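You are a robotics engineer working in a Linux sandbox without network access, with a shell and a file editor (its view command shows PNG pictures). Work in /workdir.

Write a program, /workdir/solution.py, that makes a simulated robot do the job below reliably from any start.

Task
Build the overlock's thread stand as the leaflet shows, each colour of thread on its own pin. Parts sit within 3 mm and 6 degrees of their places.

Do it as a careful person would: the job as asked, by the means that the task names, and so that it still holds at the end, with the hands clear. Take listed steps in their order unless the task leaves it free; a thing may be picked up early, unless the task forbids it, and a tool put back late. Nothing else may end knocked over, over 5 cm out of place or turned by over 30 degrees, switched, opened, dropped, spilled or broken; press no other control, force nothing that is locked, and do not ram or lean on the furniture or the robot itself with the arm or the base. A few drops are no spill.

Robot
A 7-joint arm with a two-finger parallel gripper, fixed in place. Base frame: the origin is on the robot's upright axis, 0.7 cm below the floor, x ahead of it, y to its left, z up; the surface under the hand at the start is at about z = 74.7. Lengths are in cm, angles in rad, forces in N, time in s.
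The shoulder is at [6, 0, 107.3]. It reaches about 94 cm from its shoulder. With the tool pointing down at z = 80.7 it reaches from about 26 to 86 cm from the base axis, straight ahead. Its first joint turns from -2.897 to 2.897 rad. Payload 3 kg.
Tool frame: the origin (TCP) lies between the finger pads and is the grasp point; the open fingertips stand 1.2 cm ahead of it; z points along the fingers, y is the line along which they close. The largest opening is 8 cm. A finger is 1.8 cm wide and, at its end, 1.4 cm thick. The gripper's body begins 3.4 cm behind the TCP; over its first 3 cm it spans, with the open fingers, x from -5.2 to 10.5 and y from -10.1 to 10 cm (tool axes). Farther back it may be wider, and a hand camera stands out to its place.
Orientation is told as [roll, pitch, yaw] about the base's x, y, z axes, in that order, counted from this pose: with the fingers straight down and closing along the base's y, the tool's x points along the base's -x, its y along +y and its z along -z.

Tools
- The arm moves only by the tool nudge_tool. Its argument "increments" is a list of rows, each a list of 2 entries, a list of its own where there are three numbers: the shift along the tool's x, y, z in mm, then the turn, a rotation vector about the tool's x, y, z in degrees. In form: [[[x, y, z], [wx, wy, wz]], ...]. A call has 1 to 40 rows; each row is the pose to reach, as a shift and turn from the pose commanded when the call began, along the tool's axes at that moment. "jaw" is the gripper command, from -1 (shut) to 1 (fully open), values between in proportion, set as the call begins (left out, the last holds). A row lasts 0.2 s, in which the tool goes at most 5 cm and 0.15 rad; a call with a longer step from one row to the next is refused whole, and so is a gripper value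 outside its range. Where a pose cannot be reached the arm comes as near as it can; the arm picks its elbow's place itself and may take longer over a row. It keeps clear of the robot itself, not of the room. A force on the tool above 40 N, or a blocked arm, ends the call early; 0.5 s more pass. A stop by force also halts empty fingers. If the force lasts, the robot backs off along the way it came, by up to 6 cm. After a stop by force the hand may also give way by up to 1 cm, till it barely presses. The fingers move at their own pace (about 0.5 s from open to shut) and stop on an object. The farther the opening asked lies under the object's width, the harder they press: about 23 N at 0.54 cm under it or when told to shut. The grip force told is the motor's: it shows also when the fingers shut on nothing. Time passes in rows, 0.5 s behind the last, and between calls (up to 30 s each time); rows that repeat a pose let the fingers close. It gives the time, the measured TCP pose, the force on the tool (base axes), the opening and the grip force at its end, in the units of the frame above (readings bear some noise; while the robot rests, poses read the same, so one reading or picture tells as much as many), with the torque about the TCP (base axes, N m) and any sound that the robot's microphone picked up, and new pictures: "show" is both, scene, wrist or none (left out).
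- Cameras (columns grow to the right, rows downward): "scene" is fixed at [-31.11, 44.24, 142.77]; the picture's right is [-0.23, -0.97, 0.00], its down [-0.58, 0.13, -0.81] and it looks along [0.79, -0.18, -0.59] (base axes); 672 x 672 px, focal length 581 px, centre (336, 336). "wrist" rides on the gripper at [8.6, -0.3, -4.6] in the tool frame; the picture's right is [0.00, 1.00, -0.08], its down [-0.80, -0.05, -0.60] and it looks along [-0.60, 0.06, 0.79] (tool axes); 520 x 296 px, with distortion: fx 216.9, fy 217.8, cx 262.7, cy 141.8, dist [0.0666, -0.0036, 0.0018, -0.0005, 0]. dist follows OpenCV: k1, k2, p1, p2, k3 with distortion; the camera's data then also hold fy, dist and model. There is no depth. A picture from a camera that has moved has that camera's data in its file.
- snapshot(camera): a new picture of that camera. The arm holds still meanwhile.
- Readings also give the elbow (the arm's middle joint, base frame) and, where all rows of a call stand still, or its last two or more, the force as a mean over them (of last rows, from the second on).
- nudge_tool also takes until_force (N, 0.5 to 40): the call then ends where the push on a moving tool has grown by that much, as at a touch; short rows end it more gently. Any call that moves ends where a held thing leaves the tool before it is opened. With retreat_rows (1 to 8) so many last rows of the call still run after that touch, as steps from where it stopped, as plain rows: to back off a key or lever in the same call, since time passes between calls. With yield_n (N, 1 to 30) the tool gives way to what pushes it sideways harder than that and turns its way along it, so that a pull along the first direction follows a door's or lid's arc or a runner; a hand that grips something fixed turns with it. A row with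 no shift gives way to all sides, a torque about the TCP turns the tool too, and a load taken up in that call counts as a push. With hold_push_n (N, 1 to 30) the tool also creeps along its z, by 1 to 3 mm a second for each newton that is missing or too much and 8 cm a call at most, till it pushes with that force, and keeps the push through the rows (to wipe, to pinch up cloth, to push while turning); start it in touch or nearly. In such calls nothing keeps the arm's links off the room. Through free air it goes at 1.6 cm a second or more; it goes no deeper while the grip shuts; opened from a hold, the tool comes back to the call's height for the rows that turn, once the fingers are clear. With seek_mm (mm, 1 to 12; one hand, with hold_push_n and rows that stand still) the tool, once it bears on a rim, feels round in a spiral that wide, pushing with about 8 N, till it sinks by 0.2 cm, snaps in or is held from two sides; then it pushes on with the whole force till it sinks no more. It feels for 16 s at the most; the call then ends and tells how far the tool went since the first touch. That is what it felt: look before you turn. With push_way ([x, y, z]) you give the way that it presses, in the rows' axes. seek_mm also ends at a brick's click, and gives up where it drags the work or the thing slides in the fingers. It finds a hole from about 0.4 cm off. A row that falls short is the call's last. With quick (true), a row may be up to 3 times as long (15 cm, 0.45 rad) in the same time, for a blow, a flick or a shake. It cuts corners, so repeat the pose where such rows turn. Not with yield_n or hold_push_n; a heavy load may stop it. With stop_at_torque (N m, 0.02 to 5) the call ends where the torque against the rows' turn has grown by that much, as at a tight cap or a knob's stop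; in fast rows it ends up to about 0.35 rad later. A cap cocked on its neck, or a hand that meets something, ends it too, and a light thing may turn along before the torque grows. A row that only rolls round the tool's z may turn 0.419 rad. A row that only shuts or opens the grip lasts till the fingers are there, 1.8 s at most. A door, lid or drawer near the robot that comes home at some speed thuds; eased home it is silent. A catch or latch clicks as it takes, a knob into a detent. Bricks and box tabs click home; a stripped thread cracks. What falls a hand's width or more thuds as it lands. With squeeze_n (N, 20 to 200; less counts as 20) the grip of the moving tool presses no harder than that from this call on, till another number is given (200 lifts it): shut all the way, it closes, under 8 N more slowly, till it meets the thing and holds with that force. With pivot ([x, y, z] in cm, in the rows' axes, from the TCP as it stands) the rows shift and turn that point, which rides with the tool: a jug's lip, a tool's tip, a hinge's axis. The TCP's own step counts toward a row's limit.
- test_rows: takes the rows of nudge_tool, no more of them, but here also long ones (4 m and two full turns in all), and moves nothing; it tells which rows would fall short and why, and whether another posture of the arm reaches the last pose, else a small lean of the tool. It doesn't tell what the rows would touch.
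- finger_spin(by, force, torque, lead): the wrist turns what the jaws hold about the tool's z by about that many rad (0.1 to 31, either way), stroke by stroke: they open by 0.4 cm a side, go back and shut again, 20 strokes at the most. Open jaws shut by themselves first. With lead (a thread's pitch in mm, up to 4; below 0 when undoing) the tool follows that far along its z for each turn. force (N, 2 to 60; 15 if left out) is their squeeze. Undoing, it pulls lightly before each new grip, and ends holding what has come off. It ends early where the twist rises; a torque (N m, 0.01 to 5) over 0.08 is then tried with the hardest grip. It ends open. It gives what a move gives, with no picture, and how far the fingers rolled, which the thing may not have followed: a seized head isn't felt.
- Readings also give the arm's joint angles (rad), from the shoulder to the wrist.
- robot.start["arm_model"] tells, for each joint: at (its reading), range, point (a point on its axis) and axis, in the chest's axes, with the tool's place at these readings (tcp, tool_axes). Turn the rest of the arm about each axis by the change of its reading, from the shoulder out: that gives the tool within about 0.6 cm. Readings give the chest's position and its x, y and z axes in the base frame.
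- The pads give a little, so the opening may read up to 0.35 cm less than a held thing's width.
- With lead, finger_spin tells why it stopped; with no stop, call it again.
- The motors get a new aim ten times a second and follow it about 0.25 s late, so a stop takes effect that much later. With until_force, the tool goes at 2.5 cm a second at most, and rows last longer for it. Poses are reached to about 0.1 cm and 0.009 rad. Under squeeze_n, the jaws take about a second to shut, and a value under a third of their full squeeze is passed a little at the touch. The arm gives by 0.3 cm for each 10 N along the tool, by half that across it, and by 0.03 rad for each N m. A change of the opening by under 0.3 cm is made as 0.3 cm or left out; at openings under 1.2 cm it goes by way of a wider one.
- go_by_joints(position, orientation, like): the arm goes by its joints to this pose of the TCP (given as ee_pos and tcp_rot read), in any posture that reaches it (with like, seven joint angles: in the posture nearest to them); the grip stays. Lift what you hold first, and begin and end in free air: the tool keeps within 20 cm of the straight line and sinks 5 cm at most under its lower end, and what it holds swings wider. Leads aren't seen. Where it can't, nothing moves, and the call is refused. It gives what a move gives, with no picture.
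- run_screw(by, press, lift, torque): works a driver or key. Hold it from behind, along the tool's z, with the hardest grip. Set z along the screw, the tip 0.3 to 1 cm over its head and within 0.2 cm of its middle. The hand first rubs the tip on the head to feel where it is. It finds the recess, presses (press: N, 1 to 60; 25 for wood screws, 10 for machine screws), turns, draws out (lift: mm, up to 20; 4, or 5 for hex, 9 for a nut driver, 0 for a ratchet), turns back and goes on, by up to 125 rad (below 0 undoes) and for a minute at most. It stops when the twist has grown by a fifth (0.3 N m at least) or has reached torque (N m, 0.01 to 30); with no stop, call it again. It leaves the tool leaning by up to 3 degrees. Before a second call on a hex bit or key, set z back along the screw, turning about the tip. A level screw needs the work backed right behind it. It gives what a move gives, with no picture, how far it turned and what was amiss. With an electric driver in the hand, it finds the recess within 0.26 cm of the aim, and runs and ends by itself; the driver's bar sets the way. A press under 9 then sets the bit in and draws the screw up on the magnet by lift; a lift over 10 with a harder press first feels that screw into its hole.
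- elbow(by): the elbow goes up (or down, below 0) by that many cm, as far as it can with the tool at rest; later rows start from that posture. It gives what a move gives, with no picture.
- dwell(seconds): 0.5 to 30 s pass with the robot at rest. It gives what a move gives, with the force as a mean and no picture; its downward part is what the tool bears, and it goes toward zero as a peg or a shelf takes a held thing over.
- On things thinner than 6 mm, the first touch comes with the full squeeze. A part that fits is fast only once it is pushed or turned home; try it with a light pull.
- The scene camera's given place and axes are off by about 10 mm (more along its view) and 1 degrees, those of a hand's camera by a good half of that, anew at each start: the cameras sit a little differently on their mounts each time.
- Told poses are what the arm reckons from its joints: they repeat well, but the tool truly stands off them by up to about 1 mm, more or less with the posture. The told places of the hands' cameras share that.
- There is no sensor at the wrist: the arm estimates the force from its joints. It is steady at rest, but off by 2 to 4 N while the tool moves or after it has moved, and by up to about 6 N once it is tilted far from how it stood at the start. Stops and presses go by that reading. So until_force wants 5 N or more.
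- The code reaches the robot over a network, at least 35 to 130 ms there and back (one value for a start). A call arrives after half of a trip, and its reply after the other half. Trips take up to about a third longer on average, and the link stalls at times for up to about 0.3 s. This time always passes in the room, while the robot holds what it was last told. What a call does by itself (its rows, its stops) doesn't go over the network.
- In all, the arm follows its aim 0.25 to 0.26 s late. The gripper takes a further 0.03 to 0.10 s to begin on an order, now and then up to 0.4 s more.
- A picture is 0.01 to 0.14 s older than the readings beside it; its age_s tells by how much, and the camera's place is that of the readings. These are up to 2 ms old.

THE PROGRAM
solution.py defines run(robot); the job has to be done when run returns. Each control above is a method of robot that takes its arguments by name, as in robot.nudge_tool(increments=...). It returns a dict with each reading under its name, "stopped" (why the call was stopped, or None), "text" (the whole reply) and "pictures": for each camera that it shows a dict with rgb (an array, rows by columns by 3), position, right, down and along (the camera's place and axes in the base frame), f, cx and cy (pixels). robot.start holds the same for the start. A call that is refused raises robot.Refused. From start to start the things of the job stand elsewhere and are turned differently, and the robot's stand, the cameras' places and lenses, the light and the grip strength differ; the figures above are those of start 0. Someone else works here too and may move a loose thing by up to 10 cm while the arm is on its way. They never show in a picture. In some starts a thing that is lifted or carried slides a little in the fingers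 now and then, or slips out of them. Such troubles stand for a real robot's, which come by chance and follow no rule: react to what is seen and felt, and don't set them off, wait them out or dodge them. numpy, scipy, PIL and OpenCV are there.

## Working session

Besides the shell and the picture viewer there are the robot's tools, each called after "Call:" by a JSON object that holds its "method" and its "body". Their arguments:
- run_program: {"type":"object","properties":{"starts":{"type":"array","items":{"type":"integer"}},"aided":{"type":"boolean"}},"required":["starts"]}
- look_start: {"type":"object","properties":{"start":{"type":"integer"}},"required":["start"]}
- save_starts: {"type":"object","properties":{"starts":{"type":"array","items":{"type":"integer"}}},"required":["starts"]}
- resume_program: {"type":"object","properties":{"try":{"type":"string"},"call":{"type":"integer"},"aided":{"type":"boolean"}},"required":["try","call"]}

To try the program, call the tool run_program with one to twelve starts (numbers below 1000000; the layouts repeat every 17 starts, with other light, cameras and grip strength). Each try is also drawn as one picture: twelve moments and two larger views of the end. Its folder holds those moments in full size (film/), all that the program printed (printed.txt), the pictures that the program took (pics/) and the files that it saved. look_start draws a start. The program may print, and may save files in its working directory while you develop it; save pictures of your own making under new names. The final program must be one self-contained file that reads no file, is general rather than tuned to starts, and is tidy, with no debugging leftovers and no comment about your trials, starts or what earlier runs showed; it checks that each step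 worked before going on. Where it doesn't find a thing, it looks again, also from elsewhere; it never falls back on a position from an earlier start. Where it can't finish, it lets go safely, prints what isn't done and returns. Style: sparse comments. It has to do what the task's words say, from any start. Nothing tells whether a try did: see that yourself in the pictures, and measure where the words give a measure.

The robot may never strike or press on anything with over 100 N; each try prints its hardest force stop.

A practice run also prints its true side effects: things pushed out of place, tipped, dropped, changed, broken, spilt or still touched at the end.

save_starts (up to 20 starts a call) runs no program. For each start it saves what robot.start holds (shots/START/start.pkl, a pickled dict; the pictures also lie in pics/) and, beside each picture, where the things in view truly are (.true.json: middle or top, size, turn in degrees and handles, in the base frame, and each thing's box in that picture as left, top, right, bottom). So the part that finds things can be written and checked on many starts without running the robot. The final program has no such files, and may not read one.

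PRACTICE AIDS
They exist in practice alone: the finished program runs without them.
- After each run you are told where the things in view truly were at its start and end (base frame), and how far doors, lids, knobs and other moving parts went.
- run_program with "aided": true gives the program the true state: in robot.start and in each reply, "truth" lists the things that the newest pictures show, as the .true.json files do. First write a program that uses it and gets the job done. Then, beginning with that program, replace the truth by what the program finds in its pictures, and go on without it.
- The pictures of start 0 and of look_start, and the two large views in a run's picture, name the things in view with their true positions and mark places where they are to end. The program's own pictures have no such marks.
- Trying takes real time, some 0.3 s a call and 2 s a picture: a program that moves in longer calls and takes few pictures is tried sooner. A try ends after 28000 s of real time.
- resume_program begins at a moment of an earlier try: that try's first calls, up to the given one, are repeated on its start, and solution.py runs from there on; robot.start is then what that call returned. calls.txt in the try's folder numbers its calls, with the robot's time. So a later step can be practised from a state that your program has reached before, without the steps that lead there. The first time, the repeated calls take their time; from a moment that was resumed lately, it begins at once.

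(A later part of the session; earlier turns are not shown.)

View /workdir/pics/s.png

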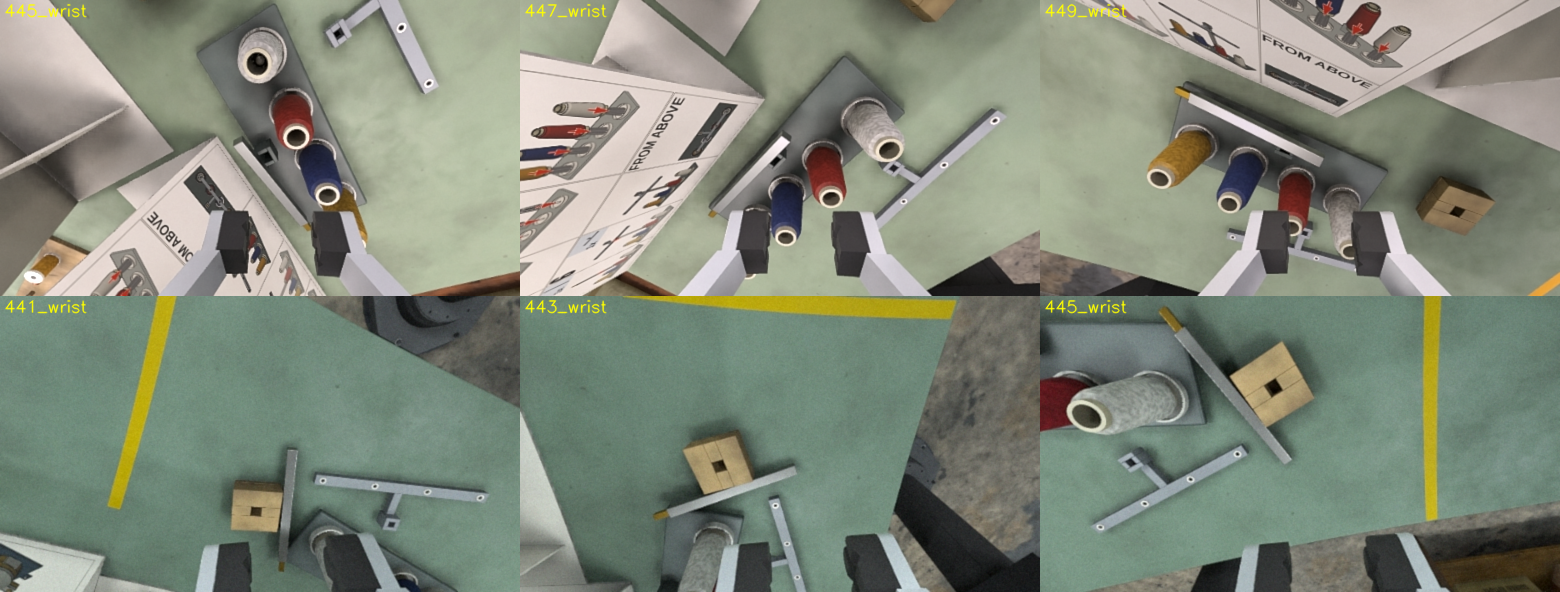

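```bash
cd /workdir && wc -l src/*.py && cat src/a_head.py src/c_shapes.py src/d_dims.py
```

```text
   84 src/a_head.py
   71 src/b_chain.py
  163 src/c_shapes.py
   76 src/d_dims.py
  257 src/e_view.py
  254 src/f_find.py
   93 src/g_arm.py
  181 src/h_plan.py
  482 src/i_job.py
 1661 total
"""Builds the overlock's thread stand as its leaflet shows. Lengths are in cm, angles in rad."""
import collections
import copy
import itertools

import cv2
import numpy as np
from scipy import ndimage
from scipy.spatial import KDTree
from scipy.spatial.transform import Rotation

UP = np.array([0.0, 0.0, 1.0])


class Trouble(Exception):
    """A step did not work, and may be tried again."""


class DeadEnd(Exception):
    """The job can't be finished."""


# ---------------------------------------------------------------- poses

def unit(v):
    return v / (np.linalg.norm(v, axis=-1, keepdims=True) + 1e-12)


def wrap(angle, period=2 * np.pi):
    return (angle + period / 2) % period - period / 2


def rigid(shift=(0, 0, 0), turn=(0, 0, 0)):
    pose = np.eye(4)
    pose[:3, :3] = cv2.Rodrigues(np.array(turn, float))[0]
    pose[:3, 3] = shift
    return pose


def upright(position, yaw=0.0):
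    return rigid(position, (0, 0, yaw))


def inverse(pose):
    return np.linalg.inv(pose)


def carry(pose, points):
    return np.asarray(points, float) @ pose[:3, :3].T + pose[:3, 3]


def shifted(pose, shift):
    pose = pose.copy()
    pose[..., :3, 3] += shift
    return pose


def yaw_of(pose):
    return np.arctan2(pose[..., 1, 0], pose[..., 0, 0])


def turn_between(a, b):
    """The rotation vector, in base axes, that takes pose a to pose b."""
    return Rotation.from_matrix(b[..., :3, :3] @ np.swapaxes(a[..., :3, :3], -1, -2)).as_rotvec()


def blend(a, b, share):
    pose = rigid(turn=turn_between(a, b) * share) @ a
    pose[:3, 3] = a[:3, 3] + share * (b[:3, 3] - a[:3, 3])
    return pose


def distance(a, b):
    return np.linalg.norm(a[..., :3, 3] - b[..., :3, 3], axis=-1)


def angle_between(a, b):
    return np.linalg.norm(turn_between(a, b), axis=-1)


def tool_pose(position, heading, tilt=0.0):
    """The camera's side faces the heading, and the fingers lean that way by the tilt."""
    return upright(position, heading) @ rigid(turn=(0, -tilt, 0)) @ np.diag([1.0, -1, -1, 1])


# ---------------------------------------------------------------- the parts' shapes

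class Solid:
    """A convex body between two similar outlines at two heights."""

    def __init__(self, lower, upper):
        self.lower, self.upper = lower, upper
        sides = unit(np.cross(np.roll(lower, -1, 0) - lower, upper - lower))
        self.normals = np.vstack([sides, -UP, UP])
        self.offsets = (self.normals * np.vstack([lower, lower[0], upper[0]])).sum(1)
        self.corners = np.vstack([lower, upper])
        self.middle = self.corners.mean(0)
        self.radius = np.linalg.norm(self.corners - self.middle, axis=1).max()

    def hides(self, points, eye, swell=-0.03):
        slope = (eye - points) @ self.normals.T
        slope[np.abs(slope) < 1e-9] = 1e-9
        crossing = (self.offsets + swell - points @ self.normals.T) / slope
        enter = np.where(slope < 0, crossing, 0).max(1, initial=0)
        return enter < np.where(slope > 0, crossing, 1).min(1, initial=1)

    def surface(self):
        """Points on its sides and top."""
        gap = np.clip(np.ptp(self.corners, axis=0).min() / 6, 1.1, 2.5)

        def spread(a, b):
            return np.linspace(a, b, int(np.linalg.norm(b - a, axis=-1).max() / gap) + 2)

        if len(self.lower) > 4:
            every = 1 if np.ptp(self.lower[:, 0]) > 2 else 4
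            return spread(self.lower[::every], self.upper[::every]).reshape(-1, 3)
        faces = [self.upper] + [(self.lower[i - 1], self.lower[i], self.upper[i], self.upper[i - 1]) for i in range(4)]
        points = np.vstack([spread(*ends) for a, b, c, d in faces for ends in spread(np.array([a, d]), np.array([b, c]))])
        return np.unique(points.round(3), axis=0)


def circle(radius, z, x=0.0, y=0.0, count=16):
    angle = np.arange(count) * 2 * np.pi / count
    return np.column_stack([x + radius * np.cos(angle), y + radius * np.sin(angle), np.full(count, z)])


def oblong(length, width, z, x=0.0, y=0.0):
    return np.array([[-1, -1, 0], [1, -1, 0], [1, 1, 0], [-1, 1, 0]]) * [length / 2, width / 2, 0] + [x, y, z]


def box(length, width, z0, z1, x=0.0, y=0.0):
    return Solid(oblong(length, width, z0, x, y), oblong(length, width, z1, x, y))


def taper(r0, z0, r1, z1, x=0.0, y=0.0):
    return Solid(circle(r0, z0, x, y), circle(r1, z1, x, y))


# A point on an edge: the way into its face, that face's normal, the normal of a face that must
# be turned away, whether its face is lighter (1) or darker (-1) than what lies beyond, its rounding.
EDGE = np.dtype([("point", float, 3), ("tangent", float, 3), ("inward", float, 3),
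                 ("face", float, 3), ("back", float, 3), ("shade", float), ("radius", float)])


EDGE = np.dtype(EDGE.descr + [("group", int)])  # DEV
def edge(points, inward, face, shade=0, back=(0, 0, 0)):
    rows = np.zeros(len(points), EDGE)
    rows["point"], rows["inward"], rows["face"] = points, inward, face
    rows["tangent"] = np.cross(rows["inward"], rows["face"])
    rows["back"], rows["shade"] = back, shade
    rows["group"] = 99  # DEV
    return rows


def between(a, b, gap):
    count = max(3, int(np.linalg.norm(b - a) / gap))
    return a + (b - a) * np.linspace(0, 1, count + 2)[1:-1, None]


def round_edge(radius, z, shade, count, x=0.0, y=0.0, hole=False):
    points = circle(radius, z, x, y, count)
    return edge(points, unit([x, y, z] - points) * (-1 if hole else 1), UP, shade)


def brink(points, outward, below, above, shade=0):
    """A level edge, where it is part of the outline; its two faces look up by these many degrees."""
    a, b = (outward * np.cos(angle) + UP * np.sin(angle) for angle in np.radians([below, above]))
    return np.hstack([edge(points, unit(np.cross(face, np.cross(face, back))), face, shade, back)
                      for face, back in ((a, b), (b, a))])


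def round_brink(radius, z, below, above, shade, count):
    return brink(circle(radius, z, count=count), circle(1, 0, count=count), below, above, shade)


def square_edge(corners, shade, gap, sides=range(4), hole=False):
    pairs = [(corners[i], corners[(i + 1) % 4]) for i in sides]
    return np.hstack([edge(between(a, b, gap), np.cross(UP, unit(b - a)) * (-1 if hole else 1), UP, shade)
                      for a, b in pairs])


def square_foot(corners, gap):
    return np.hstack([brink(between(a, b, gap), np.cross(unit(b - a), UP), -90, 0)
                      for a, b in zip(corners, np.roll(corners, -1, 0))])


def slab_edges(length, width, top, radius, gap):
    """The rounded top edges of a dark slab: its far outline, and where its near sides turn dark."""
    rows = []
    corners = oblong(length - 2 * radius, width - 2 * radius, top - radius)
    for a, b in zip(corners, np.roll(corners, -1, 0)):
        out = np.cross(unit(b - a), UP)
        near = between(a, b, 2 * gap) + radius * (0.15 * out + 0.75 * UP)
        rows += [edge(near, -out, UP, 1, -out), edge(between(a, b, gap), -out, UP, -1, out)]
        rows[-1]["radius"] = radius
    return np.hstack(rows)


def post_edges(width, z0, z1, gap, x=0.0, y=0.0):
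    """The upright edges of a square post, where they are part of its outline."""
    rows = []
    for sx, sy in itertools.product((-1, 1), repeat=2):
        foot = np.array([x + sx * width / 2, y + sy * width / 2, z0])
        a, b = np.array([sx, 0, 0]), np.array([0, sy, 0])
        points = between(foot, foot + UP * (z1 - z0), gap)
        rows += [edge(points, -b, a, back=b), edge(points, -a, b, back=a)]
    return np.hstack(rows)


ROUND = 24
Grip = collections.namedtuple("Grip", "point heading width cost firm", defaults=[True])


class Shape:
    """A kind of part at its nominal size, standing on z = 0; it looks the same in so many turns."""

    def __init__(self, name, tones, solids, edges, flanks=(), turns=1, grips=(), topples=()):
        self.name, self.tones, self.solids, self.flanks = name, tones, solids, flanks
        self.turns, self.grips = turns, grips
        self.spins = np.array([upright((0, 0, 0), 2 * np.pi * k / turns) for k in range(turns)])
        self.edges = np.hstack(edges)
        self.edges["group"] = np.hstack([np.full(len(e), i) for i, e in enumerate(edges)])  # DEV
        self.cloud = np.vstack([solid.surface() for solid in solids])
        self.core = np.vstack([0.3 * solid.middle + 0.7 * solid.surface() for solid in solids])
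        self.height = self.cloud[:, 2].max()
        rests = [rigid(turn=(0, np.radians(angle), 0)) for angle in (0, *topples)]
        self.rests = [shifted(rest, -UP * carry(rest, self.cloud)[:, 2].min()) for rest in rests]

    def outline(self, eye):
        """The edges that face an eye, with the outlines of the round flanks."""
        sight = unit(eye - self.edges["point"])
        facing = (sight * self.edges["face"]).sum(1) > np.where(self.edges["back"].any(1), 0, 0.1)
        edges = self.edges.copy()
        across = unit(np.cross(sight, edges["tangent"]))
        edges["point"] -= across * (np.sign((across * edges["inward"]).sum(1)) * edges["radius"])[:, None]
        rows = [edges[facing & ((sight * edges["back"]).sum(1) <= 0)]]
        for r0, z0, r1, z1, x, y, shade, count in self.flanks:
            slope = (r1 - r0) / (z1 - z0)
            cosine = (r0 + slope * (eye[2] - z0)) / (np.hypot(eye[0] - x, eye[1] - y) + 1e-9)
            for side in (-1, 1) if abs(cosine) < 0.8 else ():
                angle = np.arctan2(eye[1] - y, eye[0] - x) + side * np.arccos(cosine)
                out = np.array([np.cos(angle), np.sin(angle), 0])
                points = between(out * r0 + [x, y, z0], out * r1 + [x, y, z1], (z1 - z0) / count)
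                rows.append(edge(points, -out, UP, shade))
                rows[-1]["tangent"] = unit(points[-1] - points[0])
        return np.hstack(rows)



PLATE_TOP, PIN_TOP, SOCKET_TOP = 1.4, 8.4, 4.2
PINS = [(x, -1.85) for x in (-11.7, -3.9, 3.9, 11.7)]
SOCKET = (0.0, 3.93)
STEM = SOCKET[1] - PINS[0][1]
DISH_FLOOR, MAST_SHOULDER, MAST_TOP, BLOCK_FLOOR = 0.4, 19.1, 21.2, 0.8

# A tone is the lightness, redness and blueness of a thing against the table, on a log scale.
THREADS = {"yellow": (-0.55, 0.42, -0.85), "red": (-1.05, 1.25, 0.25),
           "blue": (-1.1, -0.2, 0.55), "white": (0.0, 0.09, 0.04)}

BASE = Shape(
    "base", {None: (-0.33, 0.015, 0.06)},
    [box(31.6, 11.4, 0, PLATE_TOP), box(2.6, 2.6, PLATE_TOP, SOCKET_TOP, *SOCKET)]
    + [taper(0.35, PLATE_TOP, 0.35, PIN_TOP, *pin) for pin in PINS],
    [slab_edges(31.7, 11.5, PLATE_TOP - 0.1, 0.3, 0.7),
     square_edge(oblong(2.6, 2.6, SOCKET_TOP, *SOCKET), 0, 0.4),
     square_edge(oblong(1.56, 1.56, SOCKET_TOP, *SOCKET), 1, 0.25, hole=True)],
    [(0.35, PLATE_TOP + 0.4, 0.35, PIN_TOP - 0.5, *pin, 0, 10) for pin in PINS])
DISH = Shape(
    "dish", {None: (0.5, 0.09, 0.06)},
    [taper(2.9, 0, 2.9, 1.0)],
    [round_edge(2.91, 1.02, 1, 36), round_edge(2.62, 1.0, 1, 36, hole=True),
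     round_edge(0.42, DISH_FLOOR, 1, 12, hole=True), round_brink(2.84, 0, -90, 0, 0, 24)],
    turns=ROUND, grips=[Grip((0, 0, 1.0), 0, 5.75, 0)])
ADAPTER = Shape(
    "adapter", {None: (-1.4, 0.06, 0.07)},
    [taper(1.4, 0, 1.12, 4.0)],
    [round_edge(0.43, 4.0, 1, 20, hole=True),
     round_brink(1.35, 0, -90, 4, -1, 14), round_brink(1.05, 3.88, 4, 90, -1, 14)],
    [(1.43, 0, 1.16, 4.0, 0, 0, -1, 12)],
    turns=ROUND, grips=[Grip((0, 0, 3.1), 0, 2.5, 0), Grip((0, 0, 3.9), 0, 2.4, 0.5)], topples=[94])
CONE = Shape(
    "cone", THREADS,
    [taper(1.75, 0, 1.2, 9.5), taper(1.9, 0.7, 2.4, 1.5), taper(2.4, 1.5, 1.9, 8.2)],
    [round_edge(1.26, 9.5, 1, 24), round_edge(0.92, 9.5, 1, 24, hole=True),
     round_brink(2.34, 1.36, -32, 4, 0, 24), round_brink(1.75, 0, -90, 4, 0, 20)],
    [(2.4, 1.5, 1.9, 8.2, 0, 0, 0, 16)],
    turns=ROUND, grips=[Grip((0, 0, 7.3), 0, 4.0, 0), Grip((0, 0, 5.0), 0, 4.3, 1)], topples=[94])
MAST = Shape(
    "mast", {None: (-0.55, 0.06, -0.04)},
    [box(1.4, 1.4, 0, MAST_SHOULDER), box(0.9, 0.9, MAST_SHOULDER, MAST_TOP)],
    [post_edges(1.36, 0, MAST_SHOULDER, 0.6), post_edges(0.87, MAST_SHOULDER, MAST_TOP, 0.3),
     square_edge(oblong(1.36, 1.36, MAST_SHOULDER), 0, 0.3), square_foot(oblong(1.36, 1.36, 0), 0.12),
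     square_edge(oblong(0.87, 0.87, MAST_TOP), 0, 0.2)],
    turns=4, grips=[Grip((0, 0, 18.5), 0, 1.4, 0), Grip((0, 0, 14.0), 0, 1.4, 1)], topples=[90])
GUIDE = Shape(
    "guide arm", {None: (0.12, 0.05, 0.12)},
    [box(25.6, 1.6, 0, 1.0, 0, -STEM), box(1.2, STEM, 0, 1.0, 0, -STEM / 2), box(2.2, 2.2, 0, 2.0)],
    [square_edge(oblong(25.6, 1.6, 1.0, 0, -STEM), 0, 0.9, (0, 2)),
     square_edge(oblong(25.6, 1.6, 1.0, 0, -STEM), 0, 0.4, (1, 3)),
     square_edge(oblong(1.13, 3.8, 1.0, 0, -3.0), 0, 0.5, (1, 3)),
     square_edge(oblong(2.15, 2.15, 2.0), 0, 0.4),
     square_edge(oblong(1.04, 1.04, 2.0), 1, 0.25, hole=True)]
    + [round_edge(0.3, 1.12, 1, 8, x, -STEM, hole=True) for x, _ in PINS],
    grips=[Grip((0, y, 1.0), side * np.pi / 2, width, cost, y == 0)
           for y, width, cost in ((0, 2.2, 1), (-3.3, 1.2, 0)) for side in (-1, 1)]
    + [Grip((x, -STEM, 1.0), heading, 1.6, 2, False) for x in (-2, 2) for heading in (0, np.pi)])
# The guide arm's weight takes up the play in both square joints.
SAG = rigid((0, -0.5, -0.05), (0.07, 0, 0))
BLOCK = Shape(
    "mast's block", {None: (-0.3, 0.23, -0.18)},
    [box(7, 7, 0, 2.8)], [square_edge(oblong(6.95, 6.95, 2.8), 0, 0.6)], turns=4)

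# The leaflet's page: x runs along its lines and y up its slope.
PAGE = rigid((0, -9.8, 0), (np.radians(60), 0, 0))
PAGE_CORNERS = carry(PAGE, oblong(41.6, 29.85, 0, 0, 15.45))
PAGE_CONES = np.array([[(x + 1.93 * i, y - 0.43 * i, 0) for i in range(4)] for x, y in ((11.8, 21.2), (1.8, 7.25))])
LEAFLET = Shape(
    "leaflet", {None: (0.35, 0.09, 0.06)},
    [Solid(oblong(41.6, 19.4, 0, 0, -0.15), oblong(41.6, 0.4, 26.3, 0, 5.5))],
    [edge(between(a, b, 1.5), np.cross(PAGE[:3, 2], unit(b - a)), PAGE[:3, 2] * side)
     for i, (a, b) in enumerate(zip(PAGE_CORNERS, np.roll(PAGE_CORNERS, -1, 0))) for side in (1, -1) if i or side > 0]
    + [edge(between(a, b, 1.5), np.cross(UP, unit(b - a)), UP, 0, PAGE[:3, 2])
       for a, b in itertools.pairwise(oblong(41.6, 12, 0.3, 0, 3.55)[[1, 2, 3, 0]])])
```

```bash
cd /workdir && cat src/e_view.py
```

```text
class Part:
    """A thing in the room: its shape, size and where it is believed to be."""

    def __init__(self, shape, pose, scale=1.0, colour=None):
        self.shape, self.pose, self.scale, self.colour = shape, pose, scale, colour

    def __str__(self):
        return f"{self.colour} {self.shape.name}" if self.colour else self.shape.name

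    def at(self, pose):
        return Part(self.shape, pose, self.scale, self.colour)

    def world(self, points):
        return carry(self.pose, np.asarray(points) * self.scale)

    def local(self, points):
        return carry(inverse(self.pose), points) / self.scale

    def middle(self):
        return self.world(UP * self.shape.height / 2)

    def stands(self):
        return self.pose[2, 2] > 0.9

    def resting(self, rest, spot=(0, 0, 0), yaw=0.0):
        """Its pose when it rests on one of its sides, with its middle over a spot."""
        pose = shifted(rest, rest[:3, 3] * (self.scale - 1))
        return upright(spot, yaw) @ shifted(pose, -self.at(pose).middle() * [1, 1, 0])

    def contains(self, points):
        points = self.local(points)
        return np.any([(points @ solid.normals.T < solid.offsets).all(1) for solid in self.shape.solids], 0)

    def hides(self, points, eye, own=False):
        points, eye = self.local(points), self.local(eye)
        hidden, sight = np.zeros(len(points), bool), unit(points - eye)
        for solid in self.shape.solids[own:]:
            toward = solid.middle - eye
            if toward @ toward - (sight @ toward).max() ** 2 < solid.radius ** 2:
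                hidden |= solid.hides(points, eye, -0.05 * own)
        return hidden


# ---------------------------------------------------------------- seeing

OPPONENT = np.array([[0.3, 0.5, 0.2], [1.6, -1.6, 0.0], [-0.5, -0.5, 1.0]], np.float32)
TONE = np.array([[0.3, 0.5, 0.2], [1, -1, 0], [0, -1, 1]], np.float32)


def sample(image, pixels):
    flat = np.float32(pixels).reshape(-1, 2)
    grid = np.resize(flat, (len(flat) // 512 + 1, 512, 2))
    values = cv2.remap(image, grid, None, cv2.INTER_LINEAR, borderMode=cv2.BORDER_REPLICATE)
    return values.reshape(-1, *image.shape[2:])[:len(flat)].reshape(*pixels.shape[:-1], *image.shape[2:])


class View:
    """A picture; `mount` is the correction of its camera's told place, shared by all its views."""

    def __init__(self, picture, mount, tool, opening):
        self.rgb = np.float32(picture["rgb"])
        self.contrast = cv2.GaussianBlur(self.rgb ** 2, (0, 0), 0.6) @ OPPONENT.T
        self.tones = np.log(cv2.GaussianBlur(self.rgb, (0, 0), 0.9) + 6) @ TONE.T
        axes = np.column_stack([picture["right"], picture["down"], picture["along"]])
        self.told = rigid(picture["position"], Rotation.from_matrix(axes).as_rotvec())
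        self.focal = np.array([picture["f"], picture.get("fy", picture["f"])])
        self.centre = np.array([picture["cx"], picture["cy"]]) - 0.5
        self.dist = picture.get("dist", np.zeros(5))
        self.mount, self.tool, self.fingers, self.load = mount, tool, fingers(opening), None

    @property
    def pose(self):
        return self.told @ self.mount

    @property
    def eye(self):
        return self.pose[:3, 3]

    def project(self, points):
        local = carry(inverse(self.pose), points)
        depth = np.maximum(local[..., 2], 1e-3)
        x, y = local[..., 0] / depth, local[..., 1] / depth
        k1, k2, p1, p2, k3 = self.dist
        r2 = np.minimum(x * x + y * y, 2.6)
        gain = 1 + r2 * (k1 + r2 * (k2 + r2 * k3)) + 2 * np.clip(p1 * y + p2 * x, -0.02, 0.02)
        return np.stack([x * gain + p2 * r2, y * gain + p1 * r2], -1) * self.focal + self.centre

    def shows(self, points, border=4):
        """Which points are in the picture, and not behind a finger or the hand's load."""
        pixels = self.project(points)
        seen = ((pixels > border) & (pixels < np.array(self.rgb.shape[1::-1]) - 1 - border)).all(-1)
        back = inverse(self.tool)
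        for finger in self.fingers:
            seen[seen] = ~finger.hides(carry(back, points[seen]), carry(back, self.eye), 0.12)
        if self.load and seen.any():
            seen[seen] = ~self.load.hides(points[seen], self.eye)
        return seen


def fingers(opening):
    return [Solid(oblong(2.1, 2.9, -4.0, 0, side * (opening / 2 + 1.55)),
                  oblong(1.8, 1.4, 1.2, 0, side * (opening / 2 + 0.7))) for side in (-1, 1)]


class Sighting:
    """The edges of a part as measured in one view, within `reach` pixels of where they should be."""

    STEP = 0.5

    def __init__(self, part, view, others=(), reach=2.0, slide=0):
        self.part, self.view = part, view
        edges = part.shape.outline(part.local(view.eye))
        points = part.world(edges["point"])
        seen = view.shows(points)
        for other in {part, *others}:
            if seen.any():
                seen[seen] = ~other.hides(points[seen], view.eye, other is part)
        self.share = seen.mean() if len(seen) else 0.0
        edges, points = edges[seen], points[seen]
        self.edges = edges
        pixels = view.project(points)
        along = unit(view.project(part.world(edges["point"] + 0.01 * edges["tangent"])) - pixels)
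        inward = view.project(part.world(edges["point"] + 0.01 * edges["inward"])) - pixels
        self.normals = along[:, ::-1] * [1, -1]
        self.normals *= -np.sign((self.normals * inward).sum(1, keepdims=True))
        self.targets, self.weights = pixels, np.zeros(len(edges))
        if len(edges) < 6:
            return
        span = int((reach + 1.5 * slide) / self.STEP) + 2
        offsets = np.arange(-span, span + 1) * self.STEP
        strength = self.strength(pixels, along, offsets)
        offsets = offsets[1:-1]
        expected = self.slid(strength, offsets, slide) if slide else np.zeros(len(edges))
        found, peak = self.peaks(strength, offsets, expected, reach)
        self.targets = pixels + self.normals * found[:, None]
        self.weights = peak ** 2 / (1 + peak ** 2)

    def strength(self, pixels, along, offsets):
        """How strong an edge of the right shading is at each offset; 1 is a faint one."""
        lines = pixels[:, None] + self.normals[:, None] * offsets[:, None]
        profile = np.mean([sample(self.view.contrast, lines + along[:, None] * t) for t in (-1, 0, 1)], 0)
        fall = (profile[:, :-2] - profile[:, 2:]) / (2 * self.STEP)
        shade = self.edges["shade"][:, None]
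        strength = np.where(shade == 0, np.linalg.norm(fall, axis=2), np.maximum(shade * fall[..., 0], 0))
        level = np.sqrt(profile[..., 0].mean(1, keepdims=True)) + 1
        return strength / (level * (4.0 + 0.05 * level))

    def slid(self, strength, offsets, slide):
        """The offsets that go with the best shift of the whole outline."""
        steps = np.arange(-slide, slide + 0.1, self.STEP * (1 + slide // 8))
        shifts = np.stack(np.meshgrid(steps, steps), -1).reshape(-1, 2)
        moved = shifts @ self.normals.T
        index = np.rint((moved - offsets[0]) / self.STEP).astype(int)
        score = (strength / (3 + strength))[np.arange(len(strength)), index].mean(1)
        return moved[np.argmax(score * (1 - 0.1 * (shifts ** 2).sum(1) / slide ** 2))]

    def peaks(self, strength, offsets, expected, reach):
        left, middle, right = strength[:, :-2], strength[:, 1:-1], strength[:, 2:]
        away = (offsets[1:-1] - expected[:, None]) / reach
        score = np.sqrt(middle) * np.exp(-away ** 2) * ((middle > left) & (middle >= right) & (abs(away) <= 1))
        best = np.arange(len(score)), score.argmax(1)
        bend = np.minimum(left[best] + right[best] - 2 * middle[best], -1e-6)
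        fine = np.clip((left[best] - right[best]) / (2 * bend), -1, 1)
        return offsets[1:-1][best[1]] + fine * self.STEP, middle[best] * (score[best] > 0)

    def misses(self):
        pixels = self.view.project(self.part.world(self.edges["point"]))
        return ((self.targets - pixels) * self.normals).sum(1)

    def agreement(self):
        return self.weights * np.exp(-(self.misses() / 0.9) ** 2)

    def equations(self, tolerance):
        """The edge points, and the weighted misses with their change as a point moves."""
        points = self.part.world(self.edges["point"])
        moved = self.view.project(points[:, None] + 0.01 * np.eye(3)) - self.view.project(points)[:, None]
        misses = self.misses()
        weights = np.sqrt(self.weights) / (1 + (misses / tolerance) ** 2) / 0.7
        return points, (moved * self.normals[:, None]).sum(2) * weights[:, None] / 0.01, misses * weights


def by_twist(points, slopes, frame):
    """Turns slopes by the points' shifts into slopes by a shift and turn in the frame's own axes."""
    axes = frame[:3, :3]
    return np.hstack([slopes @ axes, np.cross(points - frame[:3, 3], slopes) @ axes])


def by_growth(points, slopes, part):
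    return ((points - part.pose[:3, 3]) * slopes).sum(1)


ON_TABLE = (2, 2, 0, 0, 0, 0.3, 0)


def fit(part, views, others=(), freedom=ON_TABLE, frame=None, slide=0):
    """Moves the part onto its edges in the views and tells how well they agree, from 0 to 1.

    `freedom` is how far it may be expected to shift and turn along the axes of `frame`, and to grow."""
    frame = upright(part.pose[:3, 3]) if frame is None else frame
    grip = inverse(frame) @ part.pose
    total, stiffness = np.zeros(7), 1 / np.maximum(freedom, 1e-5) ** 2
    if part.shape.turns == ROUND and abs(grip[2, 2]) > 0.9:
        stiffness[5] = 1e10
    for reach in (3.0, 2.5, 2.0, 1.5):
        sightings = [Sighting(part, view, others, reach, slide) for view in views]
        for tolerance in (reach + slide, 0.7 * reach + slide / 3, 0.7 * reach):
            normal, pull = np.diag(stiffness), -stiffness * total
            for sighting in sightings:
                points, slopes, misses = sighting.equations(tolerance)
                rows = np.column_stack([by_twist(points, slopes, frame), by_growth(points, slopes, part)])
                normal, pull = normal + rows.T @ rows, pull + rows.T @ misses
            step = np.linalg.solve(normal, pull)
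            total += step
            frame = frame @ rigid(step[:3], step[3:6])
            part.pose, part.scale = frame @ grip, part.scale * (1 + step[6])
        slide = slide // 3
    return agreement(sightings)


def agreement(sightings):
    values = np.hstack([[]] + [sighting.agreement() for sighting in sightings])
    return values.sum() / max(len(values), 12)


def calibrate(parts, views, slide=0, rounds=(3.0, 2.0, 1.5)):
    """Fits the hand camera's mount, the table's height, the parts' size and their places together."""
    mount, first_view = views[0].mount, 8 + 3 * len(parts)
    spread = np.hstack([0.5, 0.5, 1.2, [0.02] * 3, 2, 0.1]
                       + [[2, 2, 1e-5 if part.shape.turns == ROUND else 0.3] for part in parts]
                       + [[0.03] * 3 + [0.0008] * 3] * len(views))
    total = np.zeros(len(spread))
    for reach in rounds:
        sightings = [(i, k, Sighting(part, view, parts, reach, slide))
                     for i, part in enumerate(parts) for k, view in enumerate(views)]
        sightings = [entry for entry in sightings if entry[2].share > 0.4]
        for tolerance in np.array([2 + slide, 1 + slide / 2, 0.7, 0.7]) * reach:
            total[first_view:] = 0
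            normal, pull = np.diag(1 / spread ** 2), -total / spread ** 2
            for i, k, sighting in sightings:
                points, slopes, misses = sighting.equations(tolerance)
                camera = -by_twist(points, slopes, views[k].pose)
                place = by_twist(points, slopes, upright(parts[i].pose[:3, 3]))
                growth = by_growth(points, slopes, parts[i])
                rows = np.column_stack([camera, place[:, 2], growth, place[:, [0, 1, 5]], camera])
                index = np.r_[:8, 8 + 3 * i + np.arange(3), first_view + 6 * k + np.arange(6)]
                normal[np.ix_(index, index)] += rows.T @ rows
                pull[index] += rows.T @ misses
            step = np.linalg.solve(normal, pull)
            total += step
            mount[:] = mount @ rigid(step[:3], step[3:6])
            for part, (x, y, yaw) in zip(parts, step[8:first_view].reshape(-1, 3)):
                part.pose = shifted(part.pose @ upright((0, 0, 0), yaw), (x, y, step[6]))
                part.scale *= 1 + step[7]
        slide = 0
    return sightings, total  # DEV
```

```bash
cd /workdir && cat src/f_find.py
```

```text
# ---------------------------------------------------------------- finding

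SURE = 0.33
ARMS_LENGTH = 108
# These have nearly the table's colour, and are told by their edges.
DRAB = (BASE, MAST)


def table_hue(views, centre):
    """The commonest hue round a point of the table."""
    points = centre + np.mgrid[-25:25, -25:25, 0:1].reshape(3, -1).T
    hues = np.vstack([sample(view.tones, view.project(points))[view.shows(points), 1:] for view in views])
    hue = np.median(hues, 0)
    for _ in range(10):
        weights = np.exp(-((hues - hue) ** 2).sum(1) / 0.04 ** 2) + 1e-9
        hue = weights @ hues / weights.sum()
    return hue


def relative_tones(view, hue):
    bare = np.linalg.norm(view.tones[..., 1:] - hue, axis=-1) < 0.03
    light = np.median(view.tones[..., 0][bare] if bare.mean() > 0.02 else view.tones[..., 0])
    return view.tones - np.float32([light, *hue])


def nearness(tones, tone):
    hue_spread = 0.05 + 0.35 * np.hypot(*tone[1:]) + 0.1 * max(-tone[0] - 0.5, 0)
    return np.exp(-(((tones - tone) / [0.4 + 0.1 * abs(tone[0]), hue_spread, hue_spread]) ** 2).sum(-1))


def likeness(tones, tone):
    """From 0 to 1: how much the tones are this tone, and not the table's."""
    near = nearness(tones, tone)
    return np.nan_to_num(near / (near + nearness(tones, (0, 0, 0)) + 0.1))


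def weighted(image, weights):
    return cv2.filter2D(image, -1, weights, borderType=cv2.BORDER_CONSTANT)


class Survey:
    """Views of a square of the table, laid over each other as seen from above."""

    CELL = 0.4

    def __init__(self, views, hue, centre, reach):
        steps = np.arange(-reach, reach, self.CELL)
        self.grid = centre + np.stack(np.meshgrid(steps, steps, 0), -1)[:, :, 0]
        self.views, self.tones, self.layers = views, [relative_tones(view, hue) for view in views], {}
        bare = np.nan_to_num(nearness(self.stack(0), (0, 0, 0)))
        self.bare = np.float32(ndimage.gaussian_filter(bare, (0, 1, 1)).max(0))
        slopes = (np.square(np.gradient(self.layer(1), axis=(0, 1))) @ [1, 4, 4]).sum(0)
        self.lines = np.float32(np.nan_to_num(slopes / (slopes + 0.04 ** 2)))

    def stack(self, height):
        points, stack = self.grid + UP * height, []
        for view, tones in zip(self.views, self.tones):
            stack.append(np.where(view.shows(points)[..., None], sample(tones, view.project(points)), np.nan))
        return np.array(stack)

    def layer(self, height):
        """The middle one of the views' tones at a height over the table."""
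        height = round(height)
        if height not in self.layers:
            stack = np.sort(self.stack(height), 0)
            count = np.isfinite(stack).sum(0, keepdims=True)
            self.layers[height] = sum(np.take_along_axis(stack, i, 0)[0] for i in ((count - 1) // 2, count // 2)) / 2
        return self.layers[height]

    def stencils(self, outlines):
        """Weights for the means inside some convex outlines, along them and round them."""
        half = int(max(np.abs(points[:, :2]).max() for points in outlines) / self.CELL) + 7
        inside = np.zeros((2 * half + 1,) * 2, np.uint8)
        for points in outlines:
            cv2.fillConvexPoly(inside, cv2.convexHull(np.int32(16 * (points[:, :2] / self.CELL + half))), 1, shift=4)
        away = cv2.distanceTransform(1 - inside, cv2.DIST_L2, 3) * self.CELL
        rim = inside - cv2.erode(inside, np.ones((3, 3)))
        return [np.float32(mask / mask.sum()) for mask in (inside, rim, (away > 0.5) & (away < 2.2))]

    def search(self, part, yaws, count, solids=None, within=ARMS_LENGTH):
        """Copies of a part that rests at the origin, at the likeliest places and turns, with their scores."""
        solids = solids or part.shape.solids
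        height = part.world(solids[0].middle)[2]
        like = np.float32(likeness(self.layer(height), part.shape.tones[part.colour]))
        best, best_yaw = np.zeros((2, *like.shape))
        for yaw in yaws:
            turned = part.at(upright((0, 0, 0), yaw) @ part.pose)
            inside, rim, around = self.stencils([turned.world(solid.corners) for solid in solids])
            score = weighted(like, inside - around)
            if part.shape is BASE:
                score = (score + weighted(self.lines, rim - inside)) * 0.7
            score *= np.clip(weighted(self.bare, around) / 0.4, 0, 1)
            best_yaw[score > best] = yaw
            best = np.maximum(best, score)
        best[np.linalg.norm(self.grid[..., :2], axis=-1) > within] = 0
        peaks = np.argwhere((best == ndimage.maximum_filter(best, 9)) & (best > 0.12))
        peaks = sorted(map(tuple, peaks), key=lambda peak: -best[peak])[:count]
        return [(best[peak], part.at(upright(self.grid[peak], best_yaw[peak]) @ part.pose)) for peak in peaks]


def best_views(part, views, count=5):
    """The nearest views that show most of a part."""
    points = part.world(part.shape.cloud[::7])
    worth = [view.shows(points).mean() ** 2 / np.linalg.norm(view.eye - part.middle()) for view in views]
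    return [views[i] for i in np.argsort(worth)[::-1][:count] if worth[i] > 0.2 * max(worth)]


def read_leaflet(leaflet, views):
    """The threads from the first pin to the last, or None if the two drawings don't plainly agree."""
    inks = np.array([tone[1:] for tone in THREADS.values()]) - THREADS["white"][1:]
    orders = np.array(list(itertools.permutations(range(4))))
    shifts = np.mgrid[-0.8:0.81:0.2, -0.8:0.81:0.2, 0:1].reshape(3, -1).T
    votes = np.zeros((len(PAGE_CONES), len(orders)))
    for view, (k, cones) in itertools.product(views, enumerate(PAGE_CONES)):
        spots = leaflet.world(carry(PAGE, cones + shifts[:, None]))
        paper = leaflet.world(carry(PAGE, cones.mean(0) + 6 * shifts))
        if not view.shows(spots).all() or carry(inverse(PAGE), leaflet.local(view.eye))[2] < 5:
            continue
        tones = sample(view.tones, view.project(spots)) - np.median(sample(view.tones, view.project(paper)), 0)
        depth = np.clip(np.linalg.norm(tones[..., 1:], axis=-1, keepdims=True) / 0.3, 0, 1)
        match = depth * np.clip(unit(tones[..., 1:]) @ unit(inks).T, 0, 1) ** 4
        match[..., list(THREADS).index("white")] = 1 - depth[..., 0]
        scores = match[:, np.arange(4), orders].min(2).max(0)
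        votes[k, scores.argmax()] += scores.max() * (scores.max() > 0.5)
    winners = set(votes.argmax(1))
    if len(winners) == 1 and (votes.max(1) > 0.7 * votes.sum(1)).all():
        return [list(THREADS)[i] for i in orders[winners.pop()]]
    return None


def overlap(part, others):
    """Whether a part would share its room with another."""
    core = part.world([solid.middle + 0.5 * (corner - solid.middle)
                       for solid in part.shape.solids for corner in solid.corners[::3]])
    return any(other.contains(core).any() or part.contains(other.middle()[None]).any() for other in others)


def colour_match(part, views, hue, others=()):
    """From 0 to 1: how much of the part's body has its colour in the views."""
    points = part.world(part.shape.core)
    values = [[]]
    for view in views:
        seen = points[view.shows(points)]
        for other in others:
            seen = seen[~other.hides(seen, view.eye)] if len(seen) and other is not part else seen
        if len(seen):
            values.append(likeness(sample(relative_tones(view, hue), view.project(seen)), part.shape.tones[part.colour]))
    values = np.hstack(values)
    return values.sum() / max(len(values), 10)


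class Bench:
    """What is known of the table and the things on it."""

    REACH = 72

    def __init__(self, views, centre):
        self.hue, self.centre, self.scale, self.parts = table_hue(views, centre), centre.copy(), 1.0, []
        kinds = [(DISH, None, 4), (ADAPTER, None, 4)] + [(CONE, colour, 1) for colour in THREADS]
        for slide in (10, 5):
            survey = self.survey(views)
            marks = [part for shape, colour, count in kinds for score, part in
                     survey.search(Part(shape, np.eye(4), self.scale, colour), [0], count) if score > 0.3]
            if len(marks) < 4:
                raise Trouble("the parts are not to be seen")
            self.calibrate(marks, views, slide)

    @property
    def table(self):
        return self.centre[2]

    def calibrate(self, marks, views, slide):
        calibrate(marks, views, slide)
        self.centre[2], self.scale = marks[0].pose[2, 3], marks[0].scale

    def survey(self, views, around=None, reach=REACH):
        return Survey(views, self.hue, self.centre if around is None else np.append(around[:2], self.table), reach)

    def all(self, shape):
        return [part for part in self.parts if part.shape is shape]

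    def credit(self, part, views, **options):
        """Fits a part and tells how well the views bear it out; over SURE it is there."""
        edges = fit(part, views, self.parts, **options)
        return edges * (1 if part.shape in DRAB else min(colour_match(part, views, self.hue, self.parts) / 0.55, 1))

    def find(self, survey, shape, colour=None, count=1, rests=1):
        """Adds the likeliest parts of a kind that are not known yet, and gives them."""
        matches, found, sought = [], [], Part(shape, None, self.scale, colour)
        for rest in shape.rests[:rests]:
            turns = shape.turns if abs(rest[2, 2]) > 0.9 else 1
            yaws = [0] if turns == ROUND else np.arange(0, 2 * np.pi / turns, 2 / np.ptp(shape.cloud, axis=0).max())
            for score, part in survey.search(sought.at(sought.resting(rest)), yaws, count + 4):
                about = upright(part.middle())
                for yaw in (0, np.pi) if turns == 1 else (0,):
                    guess = part.at(about @ upright((0, 0, 0), yaw) @ inverse(about) @ part.pose)
                    matches.append((self.credit(guess, best_views(guess, survey.views), slide=6), score, guess))
        for credit, score, part in sorted(matches, key=lambda match: -match[0] * match[1]):
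            if len(found) < count and credit > SURE and credit * score > 0.1 and not overlap(part, self.parts):
                trace("found", part, part.pose[:3, 3], round(credit, 2), round(score, 2), "lying" * bool(part.pose[2, 2] < .9))  # DEV
                self.parts.append(part)
                found.append(part)
        return found

    def find_mast(self, views):
        for block in self.all(BLOCK):
            mast = Part(MAST, shifted(block.pose, UP * BLOCK_FLOOR * self.scale), self.scale)
            if self.credit(mast, best_views(mast, views), freedom=(0.1, 0.1, 0, 0, 0, 0.05, 0)) > SURE:
                self.parts.append(mast)
                return [mast]
        return []

    def find_again(self, part, survey, riders):
        """The pose of a lost part, if the survey shows it; its riders have gone with it."""
        trial, found = copy.copy(self), []
        trial.parts = [other for other in self.parts if other not in riders]
        if part.shape is MAST:
            block = self.all(BLOCK)[0]
            trial.parts.remove(block)
            block.pose = (trial.find(survey, BLOCK) or [block])[0].pose
            found = trial.find_mast(survey.views)
        found = found or trial.find(survey, part.shape, part.colour, 1, len(part.shape.rests))
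        return found[0].pose if found else None

    def find_leaflets(self, survey, facing):
        """Adds the leaflets, by the edge that they turn to the robot."""
        matches = []
        yaws = facing + np.arange(-0.9, 0.9, 0.04)
        for _, front in survey.search(Part(LEAFLET, np.eye(4)), yaws, 8, [box(41.6, 4, 0, 0.4, 0, 2)], np.inf):
            for scale, yaw in itertools.product((0.95, 1.05), (0, np.pi)):
                leaflet = Part(LEAFLET, front.pose @ upright((0, 9.5 * scale, 0), yaw), scale)
                views = best_views(leaflet, survey.views, 6)
                matches.append((fit(leaflet, views, self.parts, (3, 3, 0, 0, 0, 0.1, 0.02), slide=14), leaflet))
        for credit, leaflet in sorted(matches, key=lambda match: -match[0]):
            if credit > 0.45 and abs(leaflet.scale - 1) < 0.15 and not overlap(leaflet, self.parts):
                trace("leaflet", leaflet.pose[:3, 3], round(np.degrees(yaw_of(leaflet.pose))), round(leaflet.scale, 3), round(credit, 2))  # DEV
                self.parts.append(leaflet)

    def take_stock(self, views, facing):
        """Finds everything afresh, and tells what is missing."""
        self.parts, missing = [], []
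        survey = self.survey(views)
        for shape, count in ((BASE, 1), (GUIDE, 1), (BLOCK, 1), (MAST, 1), (DISH, 4), (ADAPTER, 4), (CONE, 1)):
            for colour in shape.tones:
                found = self.find_mast(views) if shape is MAST else self.find(survey, shape, colour, count)
                if len(found) < count:
                    found += self.find(survey, shape, colour, count - len(found), len(shape.rests))
                missing += [Part(shape, None, self.scale, colour)] * (count - len(found))
        self.find_leaflets(survey, facing)
        inside = ndimage.distance_transform_edt(ndimage.binary_fill_holes(survey.bare > 0.5)) * survey.CELL
        self.spots = survey.grid[::5, ::5][inside[::5, ::5] > 7]
        return missing
```

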